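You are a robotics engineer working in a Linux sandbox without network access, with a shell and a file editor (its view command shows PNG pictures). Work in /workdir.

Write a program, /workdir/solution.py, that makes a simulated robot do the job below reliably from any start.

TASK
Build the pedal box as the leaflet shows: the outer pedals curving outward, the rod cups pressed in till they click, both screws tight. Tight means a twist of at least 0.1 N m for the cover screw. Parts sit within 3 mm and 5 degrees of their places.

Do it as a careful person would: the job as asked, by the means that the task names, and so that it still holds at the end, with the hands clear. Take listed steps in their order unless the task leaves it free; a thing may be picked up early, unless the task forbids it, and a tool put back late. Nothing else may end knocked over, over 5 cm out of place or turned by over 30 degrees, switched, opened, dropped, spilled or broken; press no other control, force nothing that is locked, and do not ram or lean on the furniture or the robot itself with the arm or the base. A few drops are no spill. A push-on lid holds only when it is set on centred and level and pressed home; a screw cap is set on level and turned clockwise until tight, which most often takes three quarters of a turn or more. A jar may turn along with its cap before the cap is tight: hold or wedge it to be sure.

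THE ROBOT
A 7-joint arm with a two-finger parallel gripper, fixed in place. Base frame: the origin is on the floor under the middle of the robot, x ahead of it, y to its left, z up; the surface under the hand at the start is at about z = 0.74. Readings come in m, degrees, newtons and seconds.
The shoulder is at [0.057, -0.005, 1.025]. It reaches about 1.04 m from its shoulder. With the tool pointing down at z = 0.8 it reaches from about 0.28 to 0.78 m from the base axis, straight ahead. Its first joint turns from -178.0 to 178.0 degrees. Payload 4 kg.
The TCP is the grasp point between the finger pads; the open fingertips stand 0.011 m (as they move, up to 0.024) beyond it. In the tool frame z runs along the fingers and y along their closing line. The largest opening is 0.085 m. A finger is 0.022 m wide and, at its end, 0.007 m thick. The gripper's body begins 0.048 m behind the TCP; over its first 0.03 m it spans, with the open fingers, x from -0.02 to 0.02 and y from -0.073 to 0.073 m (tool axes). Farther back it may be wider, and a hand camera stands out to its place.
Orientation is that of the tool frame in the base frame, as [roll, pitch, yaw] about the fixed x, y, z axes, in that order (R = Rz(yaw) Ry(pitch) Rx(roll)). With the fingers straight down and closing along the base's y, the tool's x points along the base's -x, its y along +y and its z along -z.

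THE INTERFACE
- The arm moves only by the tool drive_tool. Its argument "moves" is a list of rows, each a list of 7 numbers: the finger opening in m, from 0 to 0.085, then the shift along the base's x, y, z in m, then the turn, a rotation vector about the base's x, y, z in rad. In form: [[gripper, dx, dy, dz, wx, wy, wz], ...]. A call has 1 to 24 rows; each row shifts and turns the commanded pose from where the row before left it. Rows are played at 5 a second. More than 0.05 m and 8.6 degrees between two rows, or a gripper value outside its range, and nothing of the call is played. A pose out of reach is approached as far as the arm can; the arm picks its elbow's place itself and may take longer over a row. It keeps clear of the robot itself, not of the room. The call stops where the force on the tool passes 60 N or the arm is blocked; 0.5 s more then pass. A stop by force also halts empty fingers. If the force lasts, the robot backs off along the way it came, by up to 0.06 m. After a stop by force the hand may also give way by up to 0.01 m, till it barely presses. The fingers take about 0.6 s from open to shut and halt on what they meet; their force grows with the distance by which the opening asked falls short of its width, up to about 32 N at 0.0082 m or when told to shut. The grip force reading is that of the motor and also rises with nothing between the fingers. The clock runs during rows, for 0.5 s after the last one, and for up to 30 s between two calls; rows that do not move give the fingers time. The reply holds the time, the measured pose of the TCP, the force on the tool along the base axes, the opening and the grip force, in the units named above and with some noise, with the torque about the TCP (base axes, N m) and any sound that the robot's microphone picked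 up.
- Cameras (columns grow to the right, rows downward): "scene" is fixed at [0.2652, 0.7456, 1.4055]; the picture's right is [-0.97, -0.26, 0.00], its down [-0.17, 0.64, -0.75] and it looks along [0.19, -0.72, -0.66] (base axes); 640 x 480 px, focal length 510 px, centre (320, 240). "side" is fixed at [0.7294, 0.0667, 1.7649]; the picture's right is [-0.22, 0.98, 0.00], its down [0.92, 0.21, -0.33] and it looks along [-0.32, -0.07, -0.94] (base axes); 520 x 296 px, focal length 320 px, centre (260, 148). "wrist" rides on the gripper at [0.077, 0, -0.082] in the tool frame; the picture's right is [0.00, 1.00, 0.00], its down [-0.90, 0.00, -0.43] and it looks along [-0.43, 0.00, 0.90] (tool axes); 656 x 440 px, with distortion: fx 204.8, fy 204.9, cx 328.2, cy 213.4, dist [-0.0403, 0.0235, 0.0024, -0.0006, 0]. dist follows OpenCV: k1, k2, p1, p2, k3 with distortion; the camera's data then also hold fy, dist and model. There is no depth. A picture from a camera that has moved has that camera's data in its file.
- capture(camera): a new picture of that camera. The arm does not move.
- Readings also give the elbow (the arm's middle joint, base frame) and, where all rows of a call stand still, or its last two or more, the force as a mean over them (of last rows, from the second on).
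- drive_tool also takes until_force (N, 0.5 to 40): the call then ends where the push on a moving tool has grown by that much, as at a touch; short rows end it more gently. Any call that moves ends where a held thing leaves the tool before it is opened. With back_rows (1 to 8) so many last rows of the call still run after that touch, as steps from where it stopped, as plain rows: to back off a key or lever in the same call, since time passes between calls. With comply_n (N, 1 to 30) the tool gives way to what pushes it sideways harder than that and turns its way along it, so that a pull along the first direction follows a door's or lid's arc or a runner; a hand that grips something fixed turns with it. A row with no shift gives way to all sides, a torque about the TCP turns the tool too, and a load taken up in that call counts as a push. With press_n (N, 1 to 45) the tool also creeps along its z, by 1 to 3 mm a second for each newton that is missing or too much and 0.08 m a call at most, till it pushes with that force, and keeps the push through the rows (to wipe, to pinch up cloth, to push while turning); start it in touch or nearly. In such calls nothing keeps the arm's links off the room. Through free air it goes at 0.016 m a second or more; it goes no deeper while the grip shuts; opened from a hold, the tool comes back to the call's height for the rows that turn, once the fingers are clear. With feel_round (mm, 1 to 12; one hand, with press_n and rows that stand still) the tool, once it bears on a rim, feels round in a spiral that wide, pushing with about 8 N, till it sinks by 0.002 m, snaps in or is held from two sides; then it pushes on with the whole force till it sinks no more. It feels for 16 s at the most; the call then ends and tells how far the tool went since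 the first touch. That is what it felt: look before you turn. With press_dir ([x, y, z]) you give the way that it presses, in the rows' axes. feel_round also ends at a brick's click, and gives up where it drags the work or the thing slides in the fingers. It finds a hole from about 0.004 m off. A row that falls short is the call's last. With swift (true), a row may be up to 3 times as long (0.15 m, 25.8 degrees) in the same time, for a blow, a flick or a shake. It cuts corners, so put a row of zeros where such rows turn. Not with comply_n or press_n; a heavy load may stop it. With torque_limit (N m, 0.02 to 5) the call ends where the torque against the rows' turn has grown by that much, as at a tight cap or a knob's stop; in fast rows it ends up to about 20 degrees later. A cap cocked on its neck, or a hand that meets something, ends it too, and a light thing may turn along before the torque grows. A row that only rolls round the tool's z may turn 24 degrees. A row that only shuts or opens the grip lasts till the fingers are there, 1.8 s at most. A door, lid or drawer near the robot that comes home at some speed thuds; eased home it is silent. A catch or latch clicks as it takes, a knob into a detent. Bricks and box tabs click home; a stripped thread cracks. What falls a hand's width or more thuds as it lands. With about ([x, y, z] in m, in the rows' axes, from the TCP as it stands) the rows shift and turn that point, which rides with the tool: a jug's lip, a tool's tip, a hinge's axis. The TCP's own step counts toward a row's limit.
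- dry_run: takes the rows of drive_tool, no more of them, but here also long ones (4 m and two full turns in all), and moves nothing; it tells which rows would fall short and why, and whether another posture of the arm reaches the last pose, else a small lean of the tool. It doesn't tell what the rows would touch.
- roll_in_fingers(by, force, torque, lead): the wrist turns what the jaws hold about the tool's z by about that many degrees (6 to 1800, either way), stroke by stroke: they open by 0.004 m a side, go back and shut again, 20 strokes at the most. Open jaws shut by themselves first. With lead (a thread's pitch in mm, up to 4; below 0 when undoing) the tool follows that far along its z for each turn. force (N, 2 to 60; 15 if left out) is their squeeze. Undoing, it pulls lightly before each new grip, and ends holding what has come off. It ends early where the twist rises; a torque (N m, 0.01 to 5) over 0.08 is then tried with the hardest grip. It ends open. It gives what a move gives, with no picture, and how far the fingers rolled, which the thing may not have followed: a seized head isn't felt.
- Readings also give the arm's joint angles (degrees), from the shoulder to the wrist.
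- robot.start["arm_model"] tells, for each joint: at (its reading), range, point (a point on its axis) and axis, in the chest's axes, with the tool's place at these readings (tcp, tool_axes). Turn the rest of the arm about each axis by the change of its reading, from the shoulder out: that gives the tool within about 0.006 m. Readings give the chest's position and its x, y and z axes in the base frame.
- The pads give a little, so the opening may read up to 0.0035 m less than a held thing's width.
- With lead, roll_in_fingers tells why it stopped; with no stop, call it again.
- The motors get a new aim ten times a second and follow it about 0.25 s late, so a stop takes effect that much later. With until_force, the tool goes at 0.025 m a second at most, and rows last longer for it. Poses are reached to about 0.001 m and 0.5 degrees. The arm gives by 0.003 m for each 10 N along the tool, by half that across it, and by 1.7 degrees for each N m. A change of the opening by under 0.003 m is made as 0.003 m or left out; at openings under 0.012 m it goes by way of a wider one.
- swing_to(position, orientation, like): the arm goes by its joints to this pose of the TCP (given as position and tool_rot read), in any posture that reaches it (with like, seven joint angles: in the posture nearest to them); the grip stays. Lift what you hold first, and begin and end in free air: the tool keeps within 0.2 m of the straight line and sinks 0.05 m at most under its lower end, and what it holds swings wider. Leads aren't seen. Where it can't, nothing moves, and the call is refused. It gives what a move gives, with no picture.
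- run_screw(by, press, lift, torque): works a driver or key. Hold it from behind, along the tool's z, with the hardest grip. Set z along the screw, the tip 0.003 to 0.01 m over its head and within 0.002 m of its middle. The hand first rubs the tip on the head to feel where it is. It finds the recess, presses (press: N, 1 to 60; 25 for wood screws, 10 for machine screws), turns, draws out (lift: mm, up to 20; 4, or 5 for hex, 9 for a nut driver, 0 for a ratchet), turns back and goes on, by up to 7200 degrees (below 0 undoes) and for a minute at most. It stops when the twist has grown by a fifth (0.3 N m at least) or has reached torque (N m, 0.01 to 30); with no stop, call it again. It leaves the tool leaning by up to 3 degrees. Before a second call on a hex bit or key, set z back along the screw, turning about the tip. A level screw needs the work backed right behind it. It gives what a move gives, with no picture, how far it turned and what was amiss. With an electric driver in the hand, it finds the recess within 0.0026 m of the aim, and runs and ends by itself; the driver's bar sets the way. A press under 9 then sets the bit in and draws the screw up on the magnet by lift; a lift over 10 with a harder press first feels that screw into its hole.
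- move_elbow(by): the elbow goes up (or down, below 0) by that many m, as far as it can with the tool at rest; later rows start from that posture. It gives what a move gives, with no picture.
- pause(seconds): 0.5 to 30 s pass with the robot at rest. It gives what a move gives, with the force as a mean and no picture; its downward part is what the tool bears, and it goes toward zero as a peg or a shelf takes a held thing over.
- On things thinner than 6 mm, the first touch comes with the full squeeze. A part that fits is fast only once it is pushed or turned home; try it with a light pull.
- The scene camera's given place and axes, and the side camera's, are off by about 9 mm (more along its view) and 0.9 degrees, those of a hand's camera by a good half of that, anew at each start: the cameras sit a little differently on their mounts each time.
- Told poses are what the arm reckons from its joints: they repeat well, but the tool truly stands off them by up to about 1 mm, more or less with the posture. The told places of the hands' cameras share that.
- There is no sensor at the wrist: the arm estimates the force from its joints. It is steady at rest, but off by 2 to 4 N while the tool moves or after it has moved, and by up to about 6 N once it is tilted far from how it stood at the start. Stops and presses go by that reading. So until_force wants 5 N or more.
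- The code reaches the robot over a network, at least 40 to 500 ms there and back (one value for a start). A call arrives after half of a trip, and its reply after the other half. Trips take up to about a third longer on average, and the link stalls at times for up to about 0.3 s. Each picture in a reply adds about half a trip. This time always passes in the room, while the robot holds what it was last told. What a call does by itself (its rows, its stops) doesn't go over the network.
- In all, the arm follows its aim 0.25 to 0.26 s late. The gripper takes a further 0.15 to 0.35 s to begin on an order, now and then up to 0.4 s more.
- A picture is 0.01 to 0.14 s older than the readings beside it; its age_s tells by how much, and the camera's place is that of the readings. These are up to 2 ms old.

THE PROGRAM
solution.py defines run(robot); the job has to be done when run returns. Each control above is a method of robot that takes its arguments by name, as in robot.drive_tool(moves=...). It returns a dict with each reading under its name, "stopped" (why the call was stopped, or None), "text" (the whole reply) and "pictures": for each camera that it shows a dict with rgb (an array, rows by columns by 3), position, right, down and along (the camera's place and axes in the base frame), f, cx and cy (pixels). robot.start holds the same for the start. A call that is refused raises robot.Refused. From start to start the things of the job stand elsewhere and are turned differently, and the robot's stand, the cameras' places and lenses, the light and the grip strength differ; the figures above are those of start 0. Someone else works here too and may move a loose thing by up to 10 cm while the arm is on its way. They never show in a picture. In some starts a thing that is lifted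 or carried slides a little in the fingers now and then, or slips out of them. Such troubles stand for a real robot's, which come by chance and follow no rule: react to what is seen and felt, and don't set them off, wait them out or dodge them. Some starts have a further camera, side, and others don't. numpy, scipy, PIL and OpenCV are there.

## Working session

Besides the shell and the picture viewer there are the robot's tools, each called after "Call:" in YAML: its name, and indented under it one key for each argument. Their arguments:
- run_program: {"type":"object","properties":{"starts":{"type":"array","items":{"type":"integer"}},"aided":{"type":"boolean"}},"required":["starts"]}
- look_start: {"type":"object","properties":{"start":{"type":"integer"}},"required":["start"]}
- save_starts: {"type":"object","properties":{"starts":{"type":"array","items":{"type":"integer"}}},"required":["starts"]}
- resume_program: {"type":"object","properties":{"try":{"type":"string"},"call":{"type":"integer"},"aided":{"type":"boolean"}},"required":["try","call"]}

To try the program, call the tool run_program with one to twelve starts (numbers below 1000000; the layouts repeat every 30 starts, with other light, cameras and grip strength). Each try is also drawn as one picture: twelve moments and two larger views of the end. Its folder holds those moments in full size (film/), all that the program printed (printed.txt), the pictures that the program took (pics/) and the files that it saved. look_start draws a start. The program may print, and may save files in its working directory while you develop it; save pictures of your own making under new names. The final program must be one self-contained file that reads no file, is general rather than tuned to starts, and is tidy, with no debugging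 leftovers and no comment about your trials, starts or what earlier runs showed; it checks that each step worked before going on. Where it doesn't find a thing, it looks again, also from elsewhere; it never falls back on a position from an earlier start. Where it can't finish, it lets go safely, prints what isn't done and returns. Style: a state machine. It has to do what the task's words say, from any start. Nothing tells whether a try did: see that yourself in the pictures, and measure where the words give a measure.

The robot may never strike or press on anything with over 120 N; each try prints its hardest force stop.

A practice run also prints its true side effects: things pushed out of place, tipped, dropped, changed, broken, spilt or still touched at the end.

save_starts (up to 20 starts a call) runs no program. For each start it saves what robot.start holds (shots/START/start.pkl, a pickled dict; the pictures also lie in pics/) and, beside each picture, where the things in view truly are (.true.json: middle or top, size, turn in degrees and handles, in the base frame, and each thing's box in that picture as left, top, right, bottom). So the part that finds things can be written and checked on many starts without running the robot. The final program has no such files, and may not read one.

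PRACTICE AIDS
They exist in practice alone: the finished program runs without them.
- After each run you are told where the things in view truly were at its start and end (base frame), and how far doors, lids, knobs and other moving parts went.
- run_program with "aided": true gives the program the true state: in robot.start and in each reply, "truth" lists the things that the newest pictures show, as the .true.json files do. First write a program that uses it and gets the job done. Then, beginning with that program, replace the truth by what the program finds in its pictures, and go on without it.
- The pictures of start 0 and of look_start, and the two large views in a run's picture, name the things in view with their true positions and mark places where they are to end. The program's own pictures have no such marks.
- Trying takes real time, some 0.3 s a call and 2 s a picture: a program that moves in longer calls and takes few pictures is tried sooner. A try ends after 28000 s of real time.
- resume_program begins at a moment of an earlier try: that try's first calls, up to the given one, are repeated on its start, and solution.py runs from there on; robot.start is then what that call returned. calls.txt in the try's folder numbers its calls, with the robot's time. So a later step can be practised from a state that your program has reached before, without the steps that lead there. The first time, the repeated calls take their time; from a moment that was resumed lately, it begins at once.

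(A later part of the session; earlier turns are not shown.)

```bash
cd /workdir/dev; cat m0_base.py m1_cam.py m2_shapes.py
```

```text
import contextlib
import copy
import itertools
import math
from dataclasses import dataclass
from functools import cached_property, lru_cache

import cv2
import numpy as np
from scipy import ndimage, optimize
from scipy.spatial import ConvexHull
from scipy.spatial.transform import Rotation

TABLE = 0.74
BENCH = ((0.24, 0.94), (-0.44, 0.68))
X, Y, Z = np.eye(3)


class Trouble(Exception):
    """A step did not come out as it should."""


# ---------------------------------------------------------------- geometry

def unit(v):
    v = np.asarray(v, float)
    return v / np.linalg.norm(v, axis=-1, keepdims=True)


def rot(axis, degrees):
    return Rotation.from_rotvec(unit(axis) * math.radians(degrees)).as_matrix()


def pose(p=(0, 0, 0), R=np.eye(3)):
    T = np.eye(4)
    T[:3, :3], T[:3, 3] = R, p
    return T


def flat_pose(x, y, yaw, z=TABLE):
    return pose((x, y, z), rot(Z, yaw))


def inv(T):
    return pose(-T[:3, :3].T @ T[:3, 3], T[:3, :3].T)


def apply(T, points):
    return np.asarray(points, float) @ T[:3, :3].T + T[:3, 3]


def shifted(T, by):
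    return pose(T[:3, 3] + by, T[:3, :3])


def twist_pose(v):
    """Pose from a shift (first three numbers) and a rotation vector."""
    return pose(v[:3], Rotation.from_rotvec(v[3:]).as_matrix())


def turn_between(A, B):
    """Rotation vector, in base axes, that turns the axes of A into those of B."""
    return Rotation.from_matrix(B[:3, :3] @ A[:3, :3].T).as_rotvec()


def heading(v):
    return math.degrees(math.atan2(v[1], v[0]))


def level(degrees):
    return np.array([math.cos(math.radians(degrees)), math.sin(math.radians(degrees)), 0.0])


def axis_pose(p, yaw, pitch):
    """Pose whose z points along `yaw`, raised by `pitch` from level, and whose y is level."""
    return pose(p, rot(Z, yaw) @ rot(Y, 90 - pitch))


def hand_axes(yaw, lean=0.0):
    """Tool axes that point down, with the camera behind the hand as seen along `yaw`.
    A positive lean swings the fingertips ahead, which lowers the camera."""
    return rot(Z, yaw) @ rot(Y, -lean) @ np.diag([-1.0, 1.0, -1.0])


# ---------------------------------------------------------------- arm kinematics

class Kinematics:
    """The arm as shoulder, elbow and wrist; good enough to choose among postures."""

    def __init__(self, start):
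        model = start["arm_model"]
        points = np.array(model["point"] + [model["tcp"]]) + start["chest position"]
        self.limits = np.array(model["range"], float)
        self.shoulder = np.array([points[0, 0], points[0, 1], points[1, 2]])
        self.upper = np.linalg.norm(points[3] - points[1])
        self.fore = np.linalg.norm(points[5] - points[3])
        self.hand = np.linalg.norm(points[7] - points[5])

    @staticmethod
    def _turns(axis, angles):
        c, s = np.cos(angles), np.sin(angles)
        i, j = (0, 1) if axis == "z" else (2, 0)
        R = np.tile(np.eye(3), (len(angles), 1, 1))
        R[:, i, i], R[:, i, j], R[:, j, i], R[:, j, j] = c, -s, s, c
        return R

    def forward(self, q):
        """Elbows, wrists, TCPs and tool axes for rows of joint angles."""
        q = np.radians(np.atleast_2d(q))
        R = self._turns("z", q[:, 0]) @ self._turns("y", q[:, 1])
        elbow = self.shoulder + self.upper * R[:, :, 2]
        R = R @ self._turns("z", -q[:, 2]) @ self._turns("y", q[:, 3])
        wrist = elbow + self.fore * R[:, :, 2]
        R = R @ self._turns("z", -q[:, 4]) @ self._turns("y", q[:, 5]) @ self._turns("z", -q[:, 6])
        return elbow, wrist, wrist + self.hand * R[:, :, 2], R * [-1, -1, 1]

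    def postures(self, T, swivel=np.radians(np.arange(-70, 71, 10))):
        """Joint angles that reach T: a row for each swivel of the elbow away from straight up, and again with the
        wrist bent the other way."""
        wrist = T[:3, 3] - self.hand * T[:3, 2]
        span = np.linalg.norm(wrist - self.shoulder)
        a, b = self.upper, self.fore
        if not abs(a - b) < span < a + b:
            return None
        along = (wrist - self.shoulder) / span
        up = unit(Z - along * along[2])
        side = np.cross(along, up)
        cos = (a * a + span * span - b * b) / (2 * a * span)
        u = cos * along + math.sqrt(1 - cos * cos) * (np.outer(np.cos(swivel), up) + np.outer(np.sin(swivel), side))
        q = np.zeros((len(swivel), 7))
        q[:, 0], q[:, 1] = np.arctan2(u[:, 1], u[:, 0]), np.arccos(u[:, 2])
        R = self._turns("z", q[:, 0]) @ self._turns("y", q[:, 1])
        f = np.einsum("nji,nj->ni", R, (along * span - a * u) / b)
        q[:, 2], q[:, 3] = -np.arctan2(f[:, 1], f[:, 0]), np.arccos(f[:, 2].clip(-1, 1))
        R = R @ self._turns("z", -q[:, 2]) @ self._turns("y", q[:, 3])
        M = R.transpose(0, 2, 1) @ (T[:3, :3] * [-1, -1, 1])
        q[:, 4] = -np.arctan2(M[:, 1, 2], M[:, 0, 2])
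        q[:, 5] = np.arccos(M[:, 2, 2].clip(-1, 1))
        q[:, 6] = -np.arctan2(M[:, 2, 1], -M[:, 2, 0])
        flipped = q * (1, 1, 1, 1, 1, -1, 1) - np.sign(q) * (0, 0, 0, 0, math.pi, 0, math.pi)
        return np.degrees(np.r_[q, flipped])

    def spare(self, q):
        """How many degrees postures are away from the joints' ends and from a straight elbow or wrist."""
        ends = np.minimum(q - self.limits[:, 0], self.limits[:, 1] - q).min(axis=-1)
        return np.min([ends, q[..., 3] - 12, np.abs(q[..., 5]) - 8], axis=0)

    def best(self, near, *poses, pull=1 / 400):
        """The least strained posture that serves all the poses, not too far from the angles `near`:
        (cost, angles at the first pose), or None."""
        rows = [self.postures(T) for T in poses]
        if any(q is None for q in rows):
            return None
        q = np.array(rows)
        spare = self.spare(q).min(axis=0) * (np.abs(q - q[0]).max(axis=(0, 2)) < 100)
        swivel = np.tile(np.linspace(-1, 1, q.shape[1] // 2), 2)
        cost = 1.5 * swivel ** 2 + 2 * (np.maximum(0, 25 - spare) / 20) ** 2 + np.abs(q[0] - near).max(axis=1) * pull
        k = np.argmin(np.where(spare > 4, cost, np.inf))
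        return (float(cost[k]), q[0, k]) if spare[k] > 4 else None

# ---------------------------------------------------------------- pictures

class Camera:
    """What is known of the hand's camera: the error of its told place, and the table's hue as it sees it."""

    def __init__(self):
        self.correction = np.eye(4)
        self.hue = None


class View:
    """A picture of the hand's camera, with where the tool stood and how wide the fingers were."""

    def __init__(self, camera, data, tool, opening):
        self.camera, self.tool, self.opening = camera, tool, opening
        self.rgb = np.asarray(data["rgb"], np.uint8)
        self.size = self.rgb.shape[:2]
        self.focal = np.array([data["f"], data.get("fy", data["f"])], float)
        self.centre = np.array([data["cx"], data["cy"]], float) - 0.5
        self.dist = np.array(data.get("dist", np.zeros(5)), float)
        axes = Rotation.from_matrix(np.array([data["right"], data["down"], data["along"]]).T).as_matrix()
        self.told = pose(data["position"], axes)

    @property
    def T(self):
        return self.told @ self.camera.correction

    @property
    def eye(self):
        return self.T[:3, 3]

    def project(self, points):
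        local = apply(inv(self.T), points)
        depth = np.maximum(local[..., 2], 1e-4)
        x, y = local[..., 0] / depth, local[..., 1] / depth
        k1, k2, p1, p2, k3 = self.dist
        xx, yy = np.minimum(x * x, 3.0), np.minimum(y * y, 3.0)
        xy, r2 = np.clip(x * y, -3.0, 3.0), np.minimum(xx + yy, 4.0)
        radial = 1 + r2 * (k1 + r2 * (k2 + r2 * k3))
        u = x * radial + 2 * p1 * xy + p2 * (r2 + 2 * xx)
        v = y * radial + p1 * (r2 + 2 * yy) + 2 * p2 * xy
        return np.stack([u, v], axis=-1) * self.focal + self.centre

    def outline(self, shape, T):
        """Mask of the pixels that a shape covers."""
        mask = np.zeros(self.size, np.uint8)
        for solid in shape.solids:
            corners = apply(T, solid.corners)
            if apply(inv(self.T), corners)[:, 2].min() > 0.004:
                pixels = np.clip(self.project(corners), -2000, 2000)
                cv2.fillConvexPoly(mask, cv2.convexHull((pixels * 16).round().astype(np.int32)), 1, shift=4)
        return mask

    @cached_property
    def open(self):
        """1 where neither the hand nor the picture's rim is in the way."""
        hand = self.outline(hand_shape(round(self.opening * 1000)), self.tool)
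        hand[0] = hand[-self.size[0] // 7:] = hand[:, [0, -1]] = 1
        return 1 - cv2.dilate(hand, disc(4))

    def without(self, shape, T):
        """This view with the pixels of a shape left out."""
        view = copy.copy(self)
        view.open = self.open * (1 - cv2.dilate(self.outline(shape, T), disc(3)))
        return view

    def bench_colours(self):
        """Colours of the pixels that look toward the bench."""
        pixels = self.project(bench_grid(0.006, TABLE)).reshape(-1, 2)
        colours = sample(self.rgb, pixels)[sample(self.open, pixels) > 0].astype(float)
        return colours[(colours.min(axis=1) > 55) & (colours.max(axis=1) < 250)]

    @cached_property
    def table_colour(self):
        colours = self.bench_colours() / self.camera.hue
        levels = colours[np.ptp(colours, axis=1) < 0.06 * colours[:, 1], 1]
        return self.camera.hue * (densest(np.log(levels)[:, None], 0.12)[0] if len(levels) > 20 else 140)

    @cached_property
    def tones(self):
        """The picture in multiples of the table's colour."""
        return self.rgb / self.table_colour.astype(np.float32)

    @cached_property
    def hues(self):
        """A mask for each family of colours."""
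        r, g, b = cv2.GaussianBlur(self.tones, (0, 0), 0.6).transpose(2, 0, 1) + 0.01
        plain = np.maximum(np.abs(r - g), np.abs(b - g))
        speck = np.abs(g * 100 / (cv2.medianBlur(np.minimum(g * 100, 255).astype(np.uint8), 25) + 0.5) - 1) > 0.13
        masks = {"table": (plain < 0.075 * g) & (g > 0.58) & (g < 1.25), "black": (g < 0.55) & (plain < 0.12),
                 "red": r > 1.8 * g, "warm": (r > 1.45 * b) & (r > g) & (r < 1.8 * g) & (r > 0.5),
                 "green": (g > 1.2 * r) & (g > b), "pale": (r > 1.065 * b) & (g > 0.5) | (g > 1.5),
                 "lit": (g < 1.25) | (r > 1.45 * b)}
        masks["steel"] = masks["pale"] | speck & (r > 1.02 * b)
        return {hue: (mask * self.open).astype(np.float32) for hue, mask in masks.items()}


def disc(radius):
    return cv2.getStructuringElement(cv2.MORPH_ELLIPSE, (2 * radius + 1,) * 2)


def sample(image, pixels):
    """Values of an image at fractional pixels; zero outside."""
    flat = np.clip(pixels, -9, 9999).reshape(-1, 2).astype(np.float32)
    if not len(flat):
        return np.zeros(pixels.shape[:-1] + image.shape[2:], image.dtype)
    values = cv2.remap(image, np.resize(flat, (-(-len(flat) // 256), 256, 2)), None, cv2.INTER_LINEAR)
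    return values.reshape((-1,) + image.shape[2:])[:len(flat)].reshape(pixels.shape[:-1] + image.shape[2:])


def bench_grid(cell, z):
    """Points over the part of the bench that the arm works on; rows follow x, columns y."""
    xs, ys = (np.arange(low, high, cell) for low, high in BENCH)
    return np.stack(np.meshgrid(xs, ys, [z], indexing="ij"), axis=-1)[:, :, 0]


def densest(logs, width):
    """The most frequent value among rows of logarithms."""
    tries = logs[::max(1, len(logs) // 200)]
    middle = max(tries, key=lambda row: (np.abs(logs - row).max(axis=1) < width).sum())
    return np.exp(logs[np.abs(logs - middle).max(axis=1) < width].mean(axis=0))


# ---------------------------------------------------------------- shapes of the parts and of the hand

# Colours as multiples of the table's colour.
TONES = {"table": (0.85, 0.85, 0.85), "black": (0.35, 0.32, 0.3), "red": (0.8, 0.2, 0.2), "gold": (1.2, 0.92, 0.35),
         "wood": (1.0, 0.82, 0.55), "brown": (0.6, 0.42, 0.3), "green": (0.38, 0.72, 0.55),
         "lime": (0.6, 0.95, 0.5), "grey": (0.52, 0.48, 0.44), "steel": (0.91, 0.86, 0.78)}
COLOURS = list(TONES)


class Solid:
    """A convex body of one colour, given by its corners in millimetres."""

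    def __init__(self, corners, colour):
        corners = np.asarray(corners, float).reshape(-1, 3) / 1000
        hull = ConvexHull(corners)
        self.colour = COLOURS.index(colour)
        self.corners = corners[hull.vertices]
        self.planes = np.unique(hull.equations.round(6), axis=0)
        self.middle = self.corners.mean(axis=0)
        self.radius = np.linalg.norm(self.corners - self.middle, axis=1).max()
        self.triangles = corners[hull.simplices]
        normals = hull.equations[:, :3]
        self.edges = [(*corners[np.intersect1d(hull.simplices[i], hull.simplices[j])], normals[i], normals[j])
                      for i, row in enumerate(hull.neighbors) for j in row
                      if j > i and normals[i] @ normals[j] < 0.9999]


class Shape:
    """A rigid body made of solids."""

    def __init__(self, *solids):
        self.solids = solids
        self.corners = np.concatenate([solid.corners for solid in solids])
        self.middle = (self.corners.min(axis=0) + self.corners.max(axis=0)) / 2
        self.radius = np.linalg.norm(self.corners - self.middle, axis=1).max()

    @cached_property
    def edge_points(self):
        """Points along the edges: their places, directions, the normals of both faces, and their lengths."""
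        rows = []
        for a, b, first, second in (edge for solid in self.solids for edge in solid.edges):
            length = np.linalg.norm(b - a)
            count = math.ceil(length / min(0.003, self.radius / 12))
            rows += [(*(a + (b - a) * (k + 0.5) / count), *unit(b - a), *first, *second, length / count)
                     for k in range(count)]
        return np.split(np.array(rows), [3, 6, 9, 12], axis=1)

    def cloud(self, spacing):
        """Points spread over the surface; `spacing` gives their distance for a place."""
        points = [self.corners]
        for a, b, c in (triangle for solid in self.solids for triangle in solid.triangles):
            step = min(map(spacing, (a, b, c)))
            n = math.ceil(max(np.linalg.norm([b - a, c - a, c - b], axis=1)) / step)
            u, v = np.array([(i, j) for i in range(n + 1) for j in range(n + 1 - i)]).T / n
            spread = a + np.outer(u, b - a) + np.outer(v, c - a)
            points.append(spread[np.unique(np.floor(spread / step), axis=0, return_index=True)[1]])
        return np.concatenate(points)

    def cast(self, T, eye, rays, depth, colour):
        """Note in `depth` and `colour` where the unit rays from `eye` meet this shape sooner."""
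        eye, rays = apply(inv(T), eye), rays @ T[:3, :3]
        for solid in self.solids:
            offset = solid.middle - eye
            near = np.flatnonzero((rays @ offset) ** 2 >= offset @ offset - solid.radius ** 2)
            slope = solid.planes[:, :3] @ rays[near].T + 1e-12
            t = -(solid.planes @ [*eye, 1])[:, None] / slope
            enter = np.where(slope < 0, t, 0).max(axis=0)
            met = (enter < np.where(slope > 0, t, np.inf).min(axis=0)) & (enter < depth[near])
            depth[near[met]], colour[near[met]] = enter[met], solid.colour


def block(xs, ys, zs, colour):
    return Solid([(x, y, z) for x in xs for y in ys for z in zs], colour)


def lathe(profile, colour, x=0.0, y=0.0):
    """A round body about z, from pairs of height and radius."""
    return Solid([(x + r * math.cos(a), y + r * math.sin(a), z)
                  for z, r in profile for a in np.arange(20) * math.pi / 10], colour)


LANES = (-70, 0, 70)


def box_shape():
    """Origin under the middle of the body; +y points to the green shelf."""
    top = 54.8
    solids = [block((-129.8, 129.8), (-51.7, 51.7), (1, 14.4), "black"), block((-102, 102), (-38.6, 38.6), (14, 14.5), "wood"),
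              block((-90, 90), (51.7, 92), (1, 21), "black"), block((-87, 87), (60.8, 91.6), (21, 23.8), "green")]
    for s in (-1, 1):
        solids += [block((s * 102.8, s * 129.8), (-51.7, 51.7), (14, top), "black"),
                   block((s * 102.6, s * 102.8), (-38.8, 38.8), (14, top), "wood"),
                   lathe(((top, 4), (63, 4), (65, 2.8)), "wood", s * 116, s * 33)]
        for xs in ((-102.8, -82.6), (-57.4, -12.6), (12.6, 57.4), (82.6, 102.8)):
            solids += [block(xs, (s * 39, s * 51.7), (14, top), "black"), block(xs, (s * 38.8, s * 39), (14, top), "wood")]
        for x in LANES:
            solids += [block((x + s * 10, x + s * 12.6), (t * 38.8, t * 51.7), (20, 53), "red") for t in (-1, 1)]
            solids += [block((x + s * 10.6, x + s * 23.9), ys, (14.5, z), "brown")
                       for ys, z in (((4.2, 11.5), 48), ((11.5, 23.5), 32), ((23.5, 30.5), 48))]
    return Shape(*solids)


def pedal_shape(bend):
    """Origin under the pin; +y points to the rear, and the foot curves toward `bend` times +x."""
    def section(y, half, shift):
        return [(bend * shift + s * (half - inset), y, z) for s in (-1, 1) for inset, z in ((2, 0.5), (0, 3.5), (0, 10), (3, 14))]

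    foot = [(-83, 9.4, 0), (-100, 10.7, 1), (-120, 14.9, 4.1), (-140, 18.9, 8.4), (-152, 19.3, 11.5), (-160, 15, 13.5), (-166, 7, 15)]
    pin = lathe(((-21, 3), (21, 3)), "steel").corners * 1000
    return Shape(block((-9.1, 9.1), (-83, 42.7), (0.5, 13.2), "gold"), block((-13.3, 13.3), (42.7, 73.2), (0.5, 13.5), "gold"),
                 Solid(pin[:, [2, 1, 0]] + (0, 0, 7), "steel"),
                 *(Solid(section(*a) + section(*b), "gold") for a, b in zip(foot, foot[1:])))


def cover_shape():
    return Shape(block((-134, 134), (-55, 55), (0.3, 14.9), "black"), block((-36, 36), (-25, 25), (14.9, 21), "black"),
                 block((-21.6, 21.6), (-13.8, 13.8), (21, 55.3), "wood"))


def cup_shape():
    """Origin at the shoulder; the stem points to -z."""
    return Shape(lathe(((0, 8), (1, 9), (14.5, 9), (15.5, 8)), "black"), lathe(((-8.5, 3.4), (-7.5, 4.2), (0, 4.2)), "black"))


def screw_shape():
    """Origin under the head; the shank points to -z."""
    return Shape(lathe(((0, 5.25), (2.5, 5.25), (4.5, 3.2)), "steel"), lathe(((-20, 1.5), (-18, 2.5), (0, 2.5)), "steel"))


def driver_shape():
    """Origin at the tip; +z points to the handle's end."""
    return Shape(lathe(((0, 0.8), (4, 2.6), (13, 2.6)), "black"), lathe(((13, 2.6), (101, 2.6)), "steel"),
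                 lathe(((100.5, 7), (103, 11.3), (110, 13), (126, 12.3)), "lime"),
                 lathe(((126, 12.3), (140, 15), (155, 16), (188, 16)), "grey"),
                 lathe(((188, 16), (195, 15), (201, 11), (204, 4)), "lime"))


def fingertip(opening):
    """How far the fingertips stand beyond the TCP."""
    return math.sqrt(0.0575 ** 2 - (opening / 2 - 0.0057) ** 2) - 0.033


@lru_cache(maxsize=None)
def hand_shape(opening_mm):
    face, tip = opening_mm / 2, 1000 * fingertip(opening_mm / 1000)
    elbow = 65 + (opening_mm - 30) * 0.18

    def plate(half, side, outline):
        return Solid([(x, side * y, z) for x in (-half, half) for y, z in outline], "black")

    solids = [block((-20, 20), (-42, 42), (-105, -51), "black"), lathe(((-150, 38), (-100, 38)), "black"),
              lathe(((-310, 47), (-150, 47)), "black"), block((-55, -31), (-16, 16), (-122, -86), "black"),
              block((65, 100), (-14, 14), (-118, -86), "black"), block((37, 84), (-45, 45), (-172, -148), "black")]
    for side in (-1, 1):
        solids += [plate(11, side, ((face, tip), (face + 7.5, tip), (face + 13.5, tip - 7), (face + 13.5, tip - 38), (face, tip - 38))),
                   plate(14, side, ((face + 2, tip - 38), (face + 13.5, tip - 36), (face + 32, tip - 47), (elbow, -75),
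                                    (elbow - 10, -85), (30, -80))),
                   plate(19.5, side, ((face + 1, tip - 46), (face + 13, tip - 46), (22, -64), (6, -60)))]
    return Shape(*solids)
```

```bash
cd /workdir/dev; cat m3_fit.py m4_map.py m5_world.py
```

```text
# ---------------------------------------------------------------- fitting shapes to pictures

FLAT = (0.02, 0.02, 0, 0, 0, 0.3)
TUMBLED = (0.005, 0.005, 0.003, 0.3, 0.3, 0.3)
TONE_TABLE = np.array(list(TONES.values()))


def trace(scene, eye, rays):
    """Distance and colour of what the rays meet first among pairs of shape and pose."""
    depth, colour = np.full(len(rays), np.inf), np.zeros(len(rays), int)
    for shape, T in scene:
        shape.cast(T, eye, rays, depth, colour)
    return depth, colour


class Edges:
    """The borders between colours that a shape should show in a view."""

    def __init__(self, view, shape, T, others):
        self.view = view
        points, along, first, second, length = shape.edge_points
        look = apply(inv(T), view.eye) - points
        front, other = (first * look).sum(axis=1) > 0, (second * look).sum(axis=1) > 0
        keep = (front != other) | (front & ((first * second).sum(axis=1) < 0.5))
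        keep[keep] = sample(view.open, view.project(apply(T, points[keep]))) > 0
        points, along, length = points[keep], along[keep] @ T[:3, :3].T, length[keep, 0]
        rays = apply(T, points) - view.eye
        distance = np.linalg.norm(rays, axis=1)
        across = np.cross(rays / distance[:, None], along) + 1e-9
        nudges = np.array([-1.6, -0.15, 0.15, 1.6])[:, None, None] / view.focal[0]
        depth, colour = (v.reshape(4, -1) for v in trace(
            [(shape, T), *others], view.eye, unit(unit(rays) + nudges * unit(across)).reshape(-1, 3)))
        keep = (colour[0] == colour[1]) & (colour[1] != colour[2]) & (colour[2] == colour[3])
        keep &= depth[1:3].max(axis=0) > distance - 0.0015
        self.points, self.colours = points[keep], colour[1:3, keep]
        self.weight = (length * np.linalg.norm(across, axis=1) * view.focal[0] / distance)[keep]
        world = apply(T, self.points)
        pixels = view.project(world)
        tangent = unit(view.project(world + 1e-4 * along[keep]) - pixels + 1e-12)
        self.normal = tangent[:, ::-1] * (-1, 1)
        self.normal *= np.sign(((view.project(world + 1e-4 * across[keep]) - pixels) * self.normal).sum(axis=1))[:, None]

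    def search(self, T, reach):
        """Look up to `reach` pixels across each border for the step between its two colours."""
        pixels = self.view.project(apply(T, self.points))
        offsets = np.arange(-reach - 1, reach + 1.1, 0.5)
        lines = pixels[:, None] + offsets[:, None] * self.normal[:, None]
        tones = sample(self.view.tones, lines)
        change = TONE_TABLE[self.colours[1]] - TONE_TABLE[self.colours[0]]
        change = unit(change - 0.75 * change.mean(axis=1, keepdims=True))
        rise = np.einsum("nkc,nc->nk", tones[:, 2:] - tones[:, :-2], change)
        rise *= sample(self.view.open, lines[:, 1:-1])
        peaks = (rise[:, 1:-1] >= rise[:, :-2]) & (rise[:, 1:-1] > rise[:, 2:])
        best = np.argmax(peaks * rise[:, 1:-1] * np.exp(-(offsets[2:-2] / (reach + 1)) ** 2), axis=1)
        rows = np.arange(len(best))
        a, b, c = (rise[rows, best + k] for k in range(3))
        self.found = peaks[rows, best] & (b > np.where(np.isin(self.colours, (0, COLOURS.index("steel"))).all(axis=0), 0.014, 0.05))
        offset = offsets[best + 2] + 0.25 * (c - a) / np.maximum(2 * b - a - c, 1e-6) * self.found
        self.target = (pixels * self.normal).sum(axis=1) + offset

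    def misses(self, world):
        return (self.view.project(world) * self.normal).sum(axis=-1) - self.target


def borders_of(views, body, T, others):
    """The Edges of pairs of shape and pose that make up one body at T, with their points in the body's frame."""
    borders, scene = [], [(shape, T @ offset) for shape, offset in body]
    for view, (k, (shape, offset)) in itertools.product(views, enumerate(body)):
        edges = Edges(view, *scene[k], [*scene[:k], *scene[k + 1:], *others])
        edges.points = apply(offset, edges.points)
        borders += [edges] * bool(len(edges.points))
    return borders


def fit(views, shape, T, slack=FLAT, others=(), axes=np.eye(3), reaches=(6, 3, 2), riders=()):
    """Move a shape and its `riders` till their borders lie on those in the pictures. `slack` tells how far it may be
    off along and about `axes`. Gives the pose and the share of the borders that were found there, or None if too few are in view."""
    basis = np.kron(np.eye(2), axes) * slack
    start, middle, state = T, apply(T, shape.middle), np.zeros(6)
    for reach in reaches:
        borders = borders_of(views, [(shape, np.eye(4)), *riders], T, others)
        weight = np.concatenate([edges.weight for edges in borders] + [[]])
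        if weight.sum() < 12:
            return T, None
        weight *= min(1, 40 / weight.sum())
        for _ in range(2):
            misses, slopes = [], []
            for edges in borders:
                edges.search(T, reach)
                world = apply(T, edges.points)
                miss = edges.misses(world + 1e-5 * np.eye(4)[:, None, 1:])
                gradient = (miss[1:] - miss[0]).T / 1e-5
                misses.append(miss[0])
                slopes.append(np.c_[gradient, np.cross(world - middle, gradient)] @ basis)
            found = np.concatenate([edges.found for edges in borders])
            misses, slopes, step = np.concatenate(misses), np.concatenate(slopes), np.zeros(6)
            for scale in np.geomspace(reach / 2, reach / 6, 6):
                trust = found * weight / (1 + ((misses + slopes @ step) / scale) ** 2)
                step = -np.linalg.solve(slopes.T * trust @ slopes + np.eye(6), slopes.T * trust @ misses + state)
            state = state + step
            T = pose(middle) @ twist_pose(basis @ state) @ pose(-middle) @ start
    return T, float(weight[found & (np.abs(misses + slopes @ step) < 1)].sum() / weight.sum())


def calibrate(camera, views, scene):
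    """Find the error of the camera's mount, along with the places of shapes that are known to rest on the table."""
    poses = [T for _, T in scene]
    for reach in (6, 4, 3, 2):
        sights = [(k, edges) for k, (shape, _) in enumerate(scene) for view in views
                  if len((edges := Edges(view, shape, poses[k], [(s, T) for (s, _), T in zip(scene, poses) if s is not shape])).points)]
        for k, edges in sights:
            edges.search(poses[k], reach)
        correction = camera.correction

        def misses(x):
            camera.correction = correction @ twist_pose(x[:6])
            moved = [flat_pose(*v[:2], 0, 0) @ T @ pose(R=T[:3, :3].T @ rot(Z, 57 * v[2]) @ T[:3, :3])
                     for T, v in zip(poses, x[6:].reshape(-1, 3))]
            return moved, np.concatenate([edges.misses(apply(moved[k], edges.points))[edges.found] for k, edges in sights] + [x * 30])

        best = optimize.least_squares(lambda x: misses(x)[1], np.zeros(6 + 3 * len(scene)), loss="cauchy",
                                      f_scale=reach / 5, x_scale=0.001, max_nfev=8)
        poses = misses(best.x)[0]


def nearest(views, T, count):
    """The views that show a place largest."""
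    place = T[:3, 3]
    showing = [view for view in views if sample(view.open, view.project(place[None]))[0]]
    return sorted(showing, key=lambda view: np.linalg.norm(view.eye - place))[:count]


# ---------------------------------------------------------------- finding things on the bench

FAMILY = {"black": "black", "grey": "black", "red": "red", "gold": "warm", "wood": "warm", "brown": "warm",
          "green": "green", "lime": "green"}
LAYERS = np.array([0.004, 0.014, 0.022, 0.055])
CELL = 0.002
LEAFLET_WIDTH, LEAFLET_SLOPE, TALLEST, TALLEST_IN_FRONT = 0.42, 2.0, 0.27, 0.11
CORNER = np.array(BENCH)[:, 0]


def lattice(low, high):
    return np.stack(np.meshgrid(*(np.arange(a, b + 1e-6, CELL) for a, b in zip(low, high)), indexing="ij"), axis=-1)


def some(points):
    return np.random.default_rng(0).permutation(points)[:150]


def gather(field, cells, offsets):
    """The mean of a field over the offsets from each cell."""
    pad = int(np.abs(offsets).max() / CELL) + 1
    padded = np.pad(field, pad)
    strides = np.array(padded.strides) // padded.itemsize
    return padded.ravel()[((cells + pad) @ strides)[:, None] + (offsets / CELL).round().astype(int) @ strides].mean(axis=1)


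def relief(scene, cell):
    """Heights over the table of pairs of shape and pose, on the grid of the bench."""
    heights = np.zeros(bench_grid(cell, 0).shape[:2], np.float32)
    for corners in sorted((apply(T, solid.corners) for shape, T in scene for solid in shape.solids), key=lambda c: c[:, 2].max()):
        outline = ((corners[:, :2] - CORNER)[:, ::-1] / cell * 16).round().astype(np.int32)
        cv2.fillConvexPoly(heights, cv2.convexHull(outline), corners[:, 2].max() - TABLE, shift=4)
    return heights


class Survey:
    """Many views of the bench laid over each other, leaving out what the things in `known` cover."""

    def __init__(self, views, known=()):
        self.views = views
        self.masks, self.layers = [], {}
        for view in views:
            covered = sum((view.outline(*thing) for thing in known), np.zeros(view.size, np.uint8))
            self.masks.append({name: mask * (cv2.dilate(covered, disc(2)) == 0) for name, mask in view.hues.items()})

    def shares(self, points, *families):
        """For each family of colours, the share of the views that see it at the points."""
        sums = 0
        for view, masks in zip(self.views, self.masks):
            rays, pixels = points - view.eye, view.project(points)
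            steep = (rays[..., 2] ** 2 / (rays ** 2).sum(axis=-1)).astype(np.float32)
            sums = sums + np.array([sample(masks[name], pixels) for name in ("lit", *families)]) * steep
        return sums[1:] / (sums[0] + 0.1)

    def layer(self, k, family):
        if k not in self.layers:
            self.layers[k] = dict(zip(self.masks[0], self.shares(bench_grid(CELL, TABLE + LAYERS[k]), *self.masks[0])))
        return self.layers[k][family]

    def flat_guesses(self, shape, rest, anchor, taken, count):
        """Poses on the table at which a shape's patches of colour match best; `anchor` is one of their families."""
        corners = apply(rest, shape.corners)
        grid = lattice((*corners.min(axis=0)[:2] - 0.012, 0), (*corners.max(axis=0)[:2] + 0.012, 0))[:, :, 0]
        depth, colour = (v.reshape(grid.shape[:2]) for v in trace([(shape, rest)], 50 * Z, unit(grid.reshape(-1, 3) - 50 * Z)))
        family = np.array([FAMILY.get(name, "") for name in COLOURS])[colour]
        layer = np.abs(np.maximum(50 - depth, 0)[..., None] - LAYERS).argmin(axis=-1)
        patches = []
        for k, name in itertools.product(range(len(LAYERS)), ("black", "warm", "green")):
            patch = (family == name) & (layer == k)
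            inner = grid[ndimage.binary_erosion(patch)]
            outer = grid[ndimage.binary_dilation(patch, iterations=4) & ~ndimage.binary_dilation(family == name)]
            if min(len(inner), len(outer)) > 40:
                patches.append((self.layer(k, name), some(inner), some(outer)))
                if name == anchor:
                    pivot = inner[np.linalg.norm(inner - inner.mean(axis=0), axis=1).argmin()]
                    cells = np.argwhere((self.layer(k, name) * ~taken)[::2, ::2] > 0.5) * 2
        yaws = np.arange(0, 360, 3)
        scores = np.array([np.mean([gather(field, cells, (inner - pivot) @ R.T) - gather(field, cells, (outer - pivot) @ R.T)
                                    for field, inner, outer in patches], axis=0) for R in (rot(Z, yaw)[:2] for yaw in yaws)])
        guesses = []
        while len(guesses) < count and scores.size and scores.max() > 0.15:
            i, j = np.unravel_index(scores.argmax(), scores.shape)
            guesses.append(flat_pose(*(CORNER + cells[j] * CELL), yaws[i]) @ pose(-pivot) @ rest)
            scores[:, np.linalg.norm(cells - cells[j], axis=1) * CELL < 0.045] = 0
        return guesses

    def spots(self, family, layers, taken, count):
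        """Places of the clearest small blobs of a family of colours."""
        fields = [self.layer(k, family) * ~taken for k in layers]
        score = np.max([cv2.GaussianBlur(f, (0, 0), 2) - 1.3 * cv2.GaussianBlur(f, (0, 0), 8) for f in fields], axis=0)
        cells = np.argwhere((score == cv2.dilate(score, disc(6))) & (score > 0.12))
        return CORNER + CELL * cells[np.argsort(-score[tuple(cells.T)])[:count]]

    def round_guesses(self, shape, family, place, pitches, heights):
        """Poses near a place at which a round shape best fills the room that the views leave for it, and how well."""
        body = lattice(shape.corners.min(axis=0) - 0.005, shape.corners.max(axis=0) + 0.005).reshape(-1, 3)
        gap = np.min([(body @ solid.planes[:, :3].T + solid.planes[:, 3]).max(axis=1) for solid in shape.solids], axis=0)
        inner, outer = some(body[gap < 0]) - shape.middle, some(body[(gap > 0.001) & (gap < 0.004)]) - shape.middle
        room = lattice((*place - 0.03, TABLE - 0.004), (*place + 0.03, TABLE + heights[1] + 0.018))
        field = self.shares(room, family)[0].clip(0, 1) ** 3 * (room[..., 2] > TABLE)
        cells = np.argwhere((np.linalg.norm(room[..., :2] - place, axis=-1) < 0.012)
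                            & (room[..., 2] > TABLE + heights[0]) & (room[..., 2] < TABLE + heights[1]))
        turns = [axis_pose((0, 0, 0), yaw, pitch)[:3, :3] for pitch in pitches for yaw in range(0, 360 if abs(pitch) < 90 else 1, 15)]
        scores = np.array([gather(field, cells, inner @ R.T) - gather(field, cells, outer @ R.T) for R in turns])
        guesses = []
        for i in np.argsort(-scores.max(axis=1)):
            if all(T[:3, 2] @ turns[i][:, 2] < 0.75 for T in guesses):
                guesses.append(pose(room[tuple(cells[scores[i].argmax()])] - turns[i] @ shape.middle, turns[i]))
        return guesses, scores.max()

    @cached_property
    def bare(self):
        """The cells at which the table's top shows."""
        return ndimage.binary_opening((self.layer(0, "table") > 0.3) & (self.layer(0, "pale") < 0.7))

    def beyond(self):
        """The cells short of the table's near edge."""
        first = cv2.morphologyEx(self.bare.astype(np.uint8), cv2.MORPH_OPEN, disc(10)).argmax(axis=0)
        columns = np.arange(len(first))
        run, rise, column, row = cv2.fitLine(np.c_[columns, first].astype(np.float32), cv2.DIST_WELSCH, 2, 0.01, 0.001)[:, 0]
        return np.arange(len(self.bare))[:, None] < row + 3 + (columns - column) * rise / run

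    def clutter(self, taken, beyond):
        """The cells at which something else stands besides what has the `taken` ones."""
        labels, _ = ndimage.label(~self.bare & ~beyond & ~taken)
        apart = ndimage.distance_transform_edt(~taken)
        clutter = np.zeros(taken.shape, np.uint8)
        for k, window in enumerate(ndimage.find_objects(labels), 1):
            cells = np.argwhere((labels[window] == k) & (apart[window] > 6)) + (window[0].start, window[1].start)
            if len(cells) > 30 and (np.ptp(cells, axis=0).max() > 18 or cells[:, 1].min() == 0) and apart[tuple(cells.T)].max() > 16:
                cv2.fillConvexPoly(clutter, cv2.convexHull(cells[:, ::-1]), 1)
        return clutter > 0

    def heights(self, clutter):
        """Upper bounds for the clutter's heights: it ends below the lines of sight that pass on to bare table."""
        heights = np.zeros(clutter.shape, np.float32)
        cells, bare = np.argwhere(clutter), (~clutter).astype(np.uint8)
        for z in np.arange(0.016, TALLEST + 0.01, 0.012):
            heights[tuple(cells.T)] = z
            points, sights = np.c_[CORNER + cells * CELL, np.full(len(cells), TABLE + z)], 0
            for view, masks in zip(self.views, self.masks):
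                if view.eye[2] > TABLE + z + 0.03:
                    landing = view.eye + (points - view.eye) * (view.eye[2] - TABLE) / (view.eye[2] - TABLE - z)
                    sights += sample(masks["table"], view.project(points)) * sample(bare, (landing[:, 1::-1] - CORNER[::-1]) / CELL)
            cells = cells[sights + np.zeros(len(cells)) < 0.9]
        return trim_heights(heights)


def trim_heights(heights):
    """Cut the heights down to the leaflet, which leans back from the clutter's long front edge, and in front of it."""
    labels, _ = ndimage.label(heights > 0)
    for k, (_, columns) in enumerate(ndimage.find_objects(labels), 1):
        if (columns.stop - columns.start) * CELL > 0.85 * LEAFLET_WIDTH:
            corners = cv2.approxPolyDP(cv2.convexHull(np.argwhere(labels == k).astype(np.int32)), 2, True)[:, 0] * CELL + CORNER
            a, b = max(zip(corners, np.roll(corners, 1, axis=0)), key=lambda ends: ends[1][1] - ends[0][1])
            along, places = unit(b - a), bench_grid(CELL, 0)[..., :2] - (a + b) / 2
            beside, behind = np.abs(places @ along) - LEAFLET_WIDTH / 2, places @ (along[1], -along[0])
            if abs(np.linalg.norm(b - a) - LEAFLET_WIDTH) < 0.04:
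                heights = np.where((labels == k) & (beside < 0.12), (beside < 0.008) * np.clip(0.014 + LEAFLET_SLOPE * behind, 0.004, TALLEST), heights)
            heights = np.where(behind < -0.07, np.minimum(heights, TALLEST_IN_FRONT), heights)
    return heights.astype(np.float32)


# ---------------------------------------------------------------- the things and where they are

class Kind:
    """A sort of thing. The pads close along `across`, or across the z axis of a round thing, on its `contacts`,
    no lower than its `floor`, and then read within `reading` (all in mm). It lies on a table at `rest`."""

    def __init__(self, name, shape, family, width=0, reading=(0, 0), contacts=(), floor=-999, across=None,
                 rest=np.eye(4), leans=(0,), rolls=(0,)):
        self.name, self.shape, self.family = name, shape, family
        self.width, self.reading, self.contacts, self.floor = (np.array(v) / 1000 for v in (width, reading, contacts, floor))
        self.across, self.rest, self.leans, self.rolls = across, rest, leans, rolls
        self.round = across is None


def on_axis(*heights):
    return [(0, 0, z) for z in heights]


LEANS = (0, -20, 20, -35, 35, -45, -55)
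BOX = Kind("box", box_shape(), "green", across=X)
BLOCK = Kind("parts block", Shape(block((-105, 105), (-18, 18), (0.5, 22), "wood")), "warm", across=Y)
COVER = Kind("cover", cover_shape(), "warm", 29, (25, 32), [(x, 0, z) for x in (-6, 6) for z in (36, 50)], 28, Y)
PEDALS = [Kind(name, pedal_shape(bend), "warm", 18, (15, 20.5), [(0, y, 8) for y in (-48, -36)], 2.5, X, rolls=(0, -6, 6, -12, 12))
          for name, bend in (("soft pedal", -1), ("middle pedal", 0), ("sustain pedal", 1))]
DRIVER = Kind("screwdriver", driver_shape(), "green", 34, (28, 37), on_axis(148, 160),
              rest=axis_pose((0, 0, 0.0066), 0, 3.2), leans=(-55, -45))
FELT = Kind("felt", Shape(lathe(((0, 11), (18, 11)), "red")), "red", 22, (13, 23.5), on_axis(14, 16), 10.5,
            rest=axis_pose((0, 0, 0), 0, 90), leans=LEANS)
CUP = Kind("rod cup", cup_shape(), "black", 18, (9, 20), on_axis(11.5, 14), 1.0, rest=axis_pose((0, 0, 0.009), 0, 0), leans=LEANS)
SCREW = Kind("screw", screw_shape(), "steel", 10.5, (8, 12), on_axis(1.3), -9, rest=axis_pose((0, 0, 0.0052), 0, 8), leans=LEANS)
LARGE = [BOX, COVER, BLOCK, DRIVER, *PEDALS]
PARTS = [FELT, CUP, SCREW, COVER, *PEDALS]
COUNTS = {**dict.fromkeys(LARGE, 1), FELT: 3, CUP: 3, SCREW: 2}
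LEAST_SCORE = 0.33
LOOSE_POSES = {FELT: ((90, 0), (0.007, 0.013)), CUP: (range(-90, 91, 30), (0.007, 0.026)), SCREW: ((8,), (0.003, 0.005))}

FELT_SEATS = [pose((x / 1000, -0.025, 0.010)) for x in LANES]
PEDAL_SEATS = [pose((x / 1000, 0.0175, 0.028)) for x in LANES]
CUP_SEAT = pose((0, 0.058, 0.015))
COVER_SEAT = pose((0, 0, 0.056))
SCREW_SEATS = [pose((x, 0, 0.015)) for x in (-0.116, 0.116)]


class Thing:
    """One thing. Once it is built in, it rides on its `base` at the `seat`."""

    def __init__(self, kind, T):
        self.kind, self.shape = kind, kind.shape
        self.base, self.seat, self.own = None, None, T
        self.run_down = self.tight = False

    @property
    def T(self):
        return self.base.T @ self.own if self.base else self.own

    @T.setter
    def T(self, T):
        self.own = inv(self.base.T) @ T if self.base else T

    @property
    def middle(self):
        return apply(self.T, self.shape.middle)

    def build_in(self, base, seat, T):
        self.base, self.seat = base, seat
        self.T = T


class World:
    """What is on the bench."""

    def __init__(self):
        self.things = []
        self.clutter, self.beyond = np.zeros((1, 1), np.float32), None

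    def all(self, *kinds):
        return [thing for thing in self.things if thing.kind in kinds]

    def one(self, kind):
        if not self.all(kind):
            raise Trouble(f"the {kind.name} is not to be seen")
        return self.all(kind)[0]

    def loose(self, *kinds):
        return [thing for thing in self.all(*kinds) if not thing.base]

    def seated(self, base, seat):
        return next((thing for thing in self.things if thing.base is base and thing.seat is seat), None)

    def missing(self):
        return [kind.name for kind, count in COUNTS.items() if len(self.all(kind)) < count]

    def scene(self, *without, near=None):
        return [(thing.shape, thing.T) for thing in self.things if thing not in without
                and (near is None or np.linalg.norm(thing.middle - near.middle) < thing.shape.radius + near.shape.radius + 0.06)]

    def footprint(self, margin, *without):
        return cv2.dilate(relief(self.scene(*without), CELL), disc(margin)) > 0

    def within(self, cells, *kinds):
        """The loose things of some kinds that reach into a set of cells."""
        return [thing for thing in self.loose(*kinds) if relief([(thing.shape, thing.T)], CELL)[cells].any()]

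    def around(self, thing, margin, *kinds):
        """The other loose things of some kinds that come within so many cells of a thing."""
        cells = cv2.dilate(relief([(thing.shape, thing.T)], CELL), disc(margin)) > 0
        return [other for other in self.within(cells, *kinds) if other is not thing]

    def riders(self, thing, *without):
        """What is built into a thing, or into those."""
        direct = [other for other in self.things if other.base is thing and other not in without]
        return direct + [rider for other in direct for rider in self.riders(other, *without)]

    def match(self, thing, views, T, slack=FLAT, without=(), reaches=(6, 3, 2)):
        """The pose near T at which a thing and its riders fit the views, and how well."""
        riders = self.riders(thing, *without)
        return fit(views, thing.shape, T, slack, self.scene(thing, *riders, *without, near=Thing(thing.kind, T)),
                   reaches=reaches, riders=[(rider.shape, inv(thing.T) @ rider.T) for rider in riders if rider.kind in LARGE])

    def refit(self, thing, views, slack=FLAT, least=0.4, without=()):
        """Correct a thing's pose by the views, if they show it there."""
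        T, support = self.match(thing, views, thing.T, slack, without)
        if (support or 0) < least - 0.12 * (thing.kind in (BOX, BLOCK)):
            return False
        thing.T = T
        return True

    def find_large(self, views, least):
        """Keep the large things that are where they were, and search for the others."""
        survey = Survey(views)
        for thing in self.loose(*LARGE):
            if not self.refit(thing, nearest(views, thing.T, 8), least=least + 0.04):
                if thing.kind is BOX:
                    self.follow_box(survey)
                else:
                    self.things.remove(thing)
        for kinds in ([BOX], [COVER], [BLOCK], [DRIVER], PEDALS):
            found = [pair for kind in kinds if not self.all(kind) for pair in self.search(survey, Thing(kind, np.eye(4)))]
            for support, thing in sorted(found, key=lambda pair: -pair[0]):
                if support > least - 0.15 * (thing.kind in (BOX, BLOCK)) and not self.all(thing.kind) and all(
                        np.linalg.norm(thing.middle - other.middle) > 0.03 for other in self.all(*kinds)):
                    self.things.append(thing)

    def search(self, survey, thing, anchor=None):
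        """Pairs of a support and a Thing, for the places on the table where a large thing, or its rider `anchor`, may be."""
        anchor, found = anchor or thing, []
        offset, taken = inv(thing.T) @ anchor.T, self.footprint(2, thing, *self.riders(thing))
        rest = thing.kind.rest @ offset
        for T in survey.flat_guesses(anchor.shape, rest, anchor.kind.family, taken, 5):
            T, support = self.match(thing, nearest(survey.views, T, 8), T @ inv(offset), reaches=(8, 4, 2))
            found.append((support or 0, Thing(thing.kind, T)))
        return found

    def follow_box(self, survey):
        """Find the box again, with all that is built into it."""
        box = self.one(BOX)
        found = [pair for anchor in (box, *self.riders(box)) if anchor.kind in LARGE for pair in self.search(survey, box, anchor)]
        if found:
            box.T = max(found, key=lambda pair: pair[0])[1].T

    def explain(self, survey, kind, place, *hints, without=()):
        """The pose of a small kind that best explains what is seen near a place, with a score for it."""
        guesses, fill = survey.round_guesses(kind.shape, kind.family, place, *LOOSE_POSES[kind])
        views = nearest(survey.views, guesses[0], 6)
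        others, found = self.scene(*without, near=Thing(kind, guesses[0])), [(0, guesses[0])]
        for T in [*hints, *guesses[:4 if kind is SCREW else 9]] if fill > 0.3 else ():
            T, support = fit(views, kind.shape, *((T, TUMBLED) if kind is CUP else (resting(kind, T), FLAT)), others, reaches=(3, 2, 2))
            found.append(((support or 0) * fill * (1.3 if kind is FELT and T[2, 2] > 0.9 else 1), T))
        score, T = max(found, key=lambda pair: pair[0])
        for pitch in (0, -90) if kind is CUP and score else ():
            R = axis_pose((0, 0, 0), heading(T[:3, 2]), pitch)[:3, :3]
            rest = resting(kind, pose(apply(T, kind.shape.middle) - R @ kind.shape.middle, R))
            if np.linalg.norm((rest - T) @ [*kind.shape.middle, 1]) < 0.003 and rest[:3, 2] @ T[:3, 2] > 0.98:
                T = fit(views, kind.shape, rest, FLAT, others, reaches=(3, 2))[0]
        return score, T

    def confirm(self, thing, views):
        """Correct a loose thing's pose by close views; tells whether it is there."""
        if thing.kind in LARGE:
            return self.refit(thing, views)
        survey = Survey(views, self.scene(thing, *self.loose(*PEDALS), near=thing))
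        score, T = self.explain(survey, thing.kind, thing.middle[:2], thing.T, without=[thing])
        if score > LEAST_SCORE:
            thing.T = T
        return score > LEAST_SCORE

    def find_small(self, survey, kind, taken):
        """Search for the loose things of a small kind."""
        wanted = COUNTS[kind] - len(self.all(kind))
        places = survey.spots(kind.family, (0,) if kind is SCREW else (1, 2), taken | self.beyond, wanted + 5) if wanted else ()
        for score, T in sorted((self.explain(survey, kind, place) for place in places), key=lambda pair: -pair[0]):
            thing = Thing(kind, T)
            if DEBUG is not None: DEBUG.append((kind.name, score, thing.middle))
            if score > LEAST_SCORE and len(self.all(kind)) < COUNTS[kind] and all(
                    np.linalg.norm(thing.middle - other.middle) > 0.012 for other in self.all(kind)):
                self.things.append(thing)

    def take_stock(self, views):
        """Find all that is loose anew, and the clutter."""
        if views[0].camera.hue is None:
            tune_camera(views)
        self.things = [thing for thing in self.things if thing.base or thing.kind in LARGE]
        self.find_large(views, 0.5)
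        survey = Survey(views, self.scene(*self.loose(*PEDALS)))
        self.beyond = survey.beyond()
        for kind in (FELT, CUP):
            self.find_small(survey, kind, self.footprint(1, *self.all(*PEDALS)))
        survey = Survey(views, self.scene())
        self.clutter = survey.heights(survey.clutter(self.footprint(2), self.beyond))
        self.find_small(survey, SCREW, self.footprint(1) | (cv2.dilate(self.clutter, disc(2)) > 0))


DEBUG = None


def tune_camera(views):
    """Learn how the camera sees the table's colour, and how it sits on its mount."""
    camera = views[0].camera
    colours = np.concatenate([view.bench_colours() for view in views])
    camera.hue = densest(np.log(colours / colours[:, 1:2]), 0.02)
    for least in (0.3, 0.45):
        rough = World()
        rough.find_large(views, least)
        calibrate(camera, views, [(thing.shape, thing.T) for thing in (rough.one(BOX), *rough.all(COVER, *PEDALS))])


def resting(kind, T):
    """A round thing's pose, set down so that it just touches the table."""
    return shifted(T, (TABLE - apply(T, kind.shape.corners)[:, 2].min()) * Z)
```

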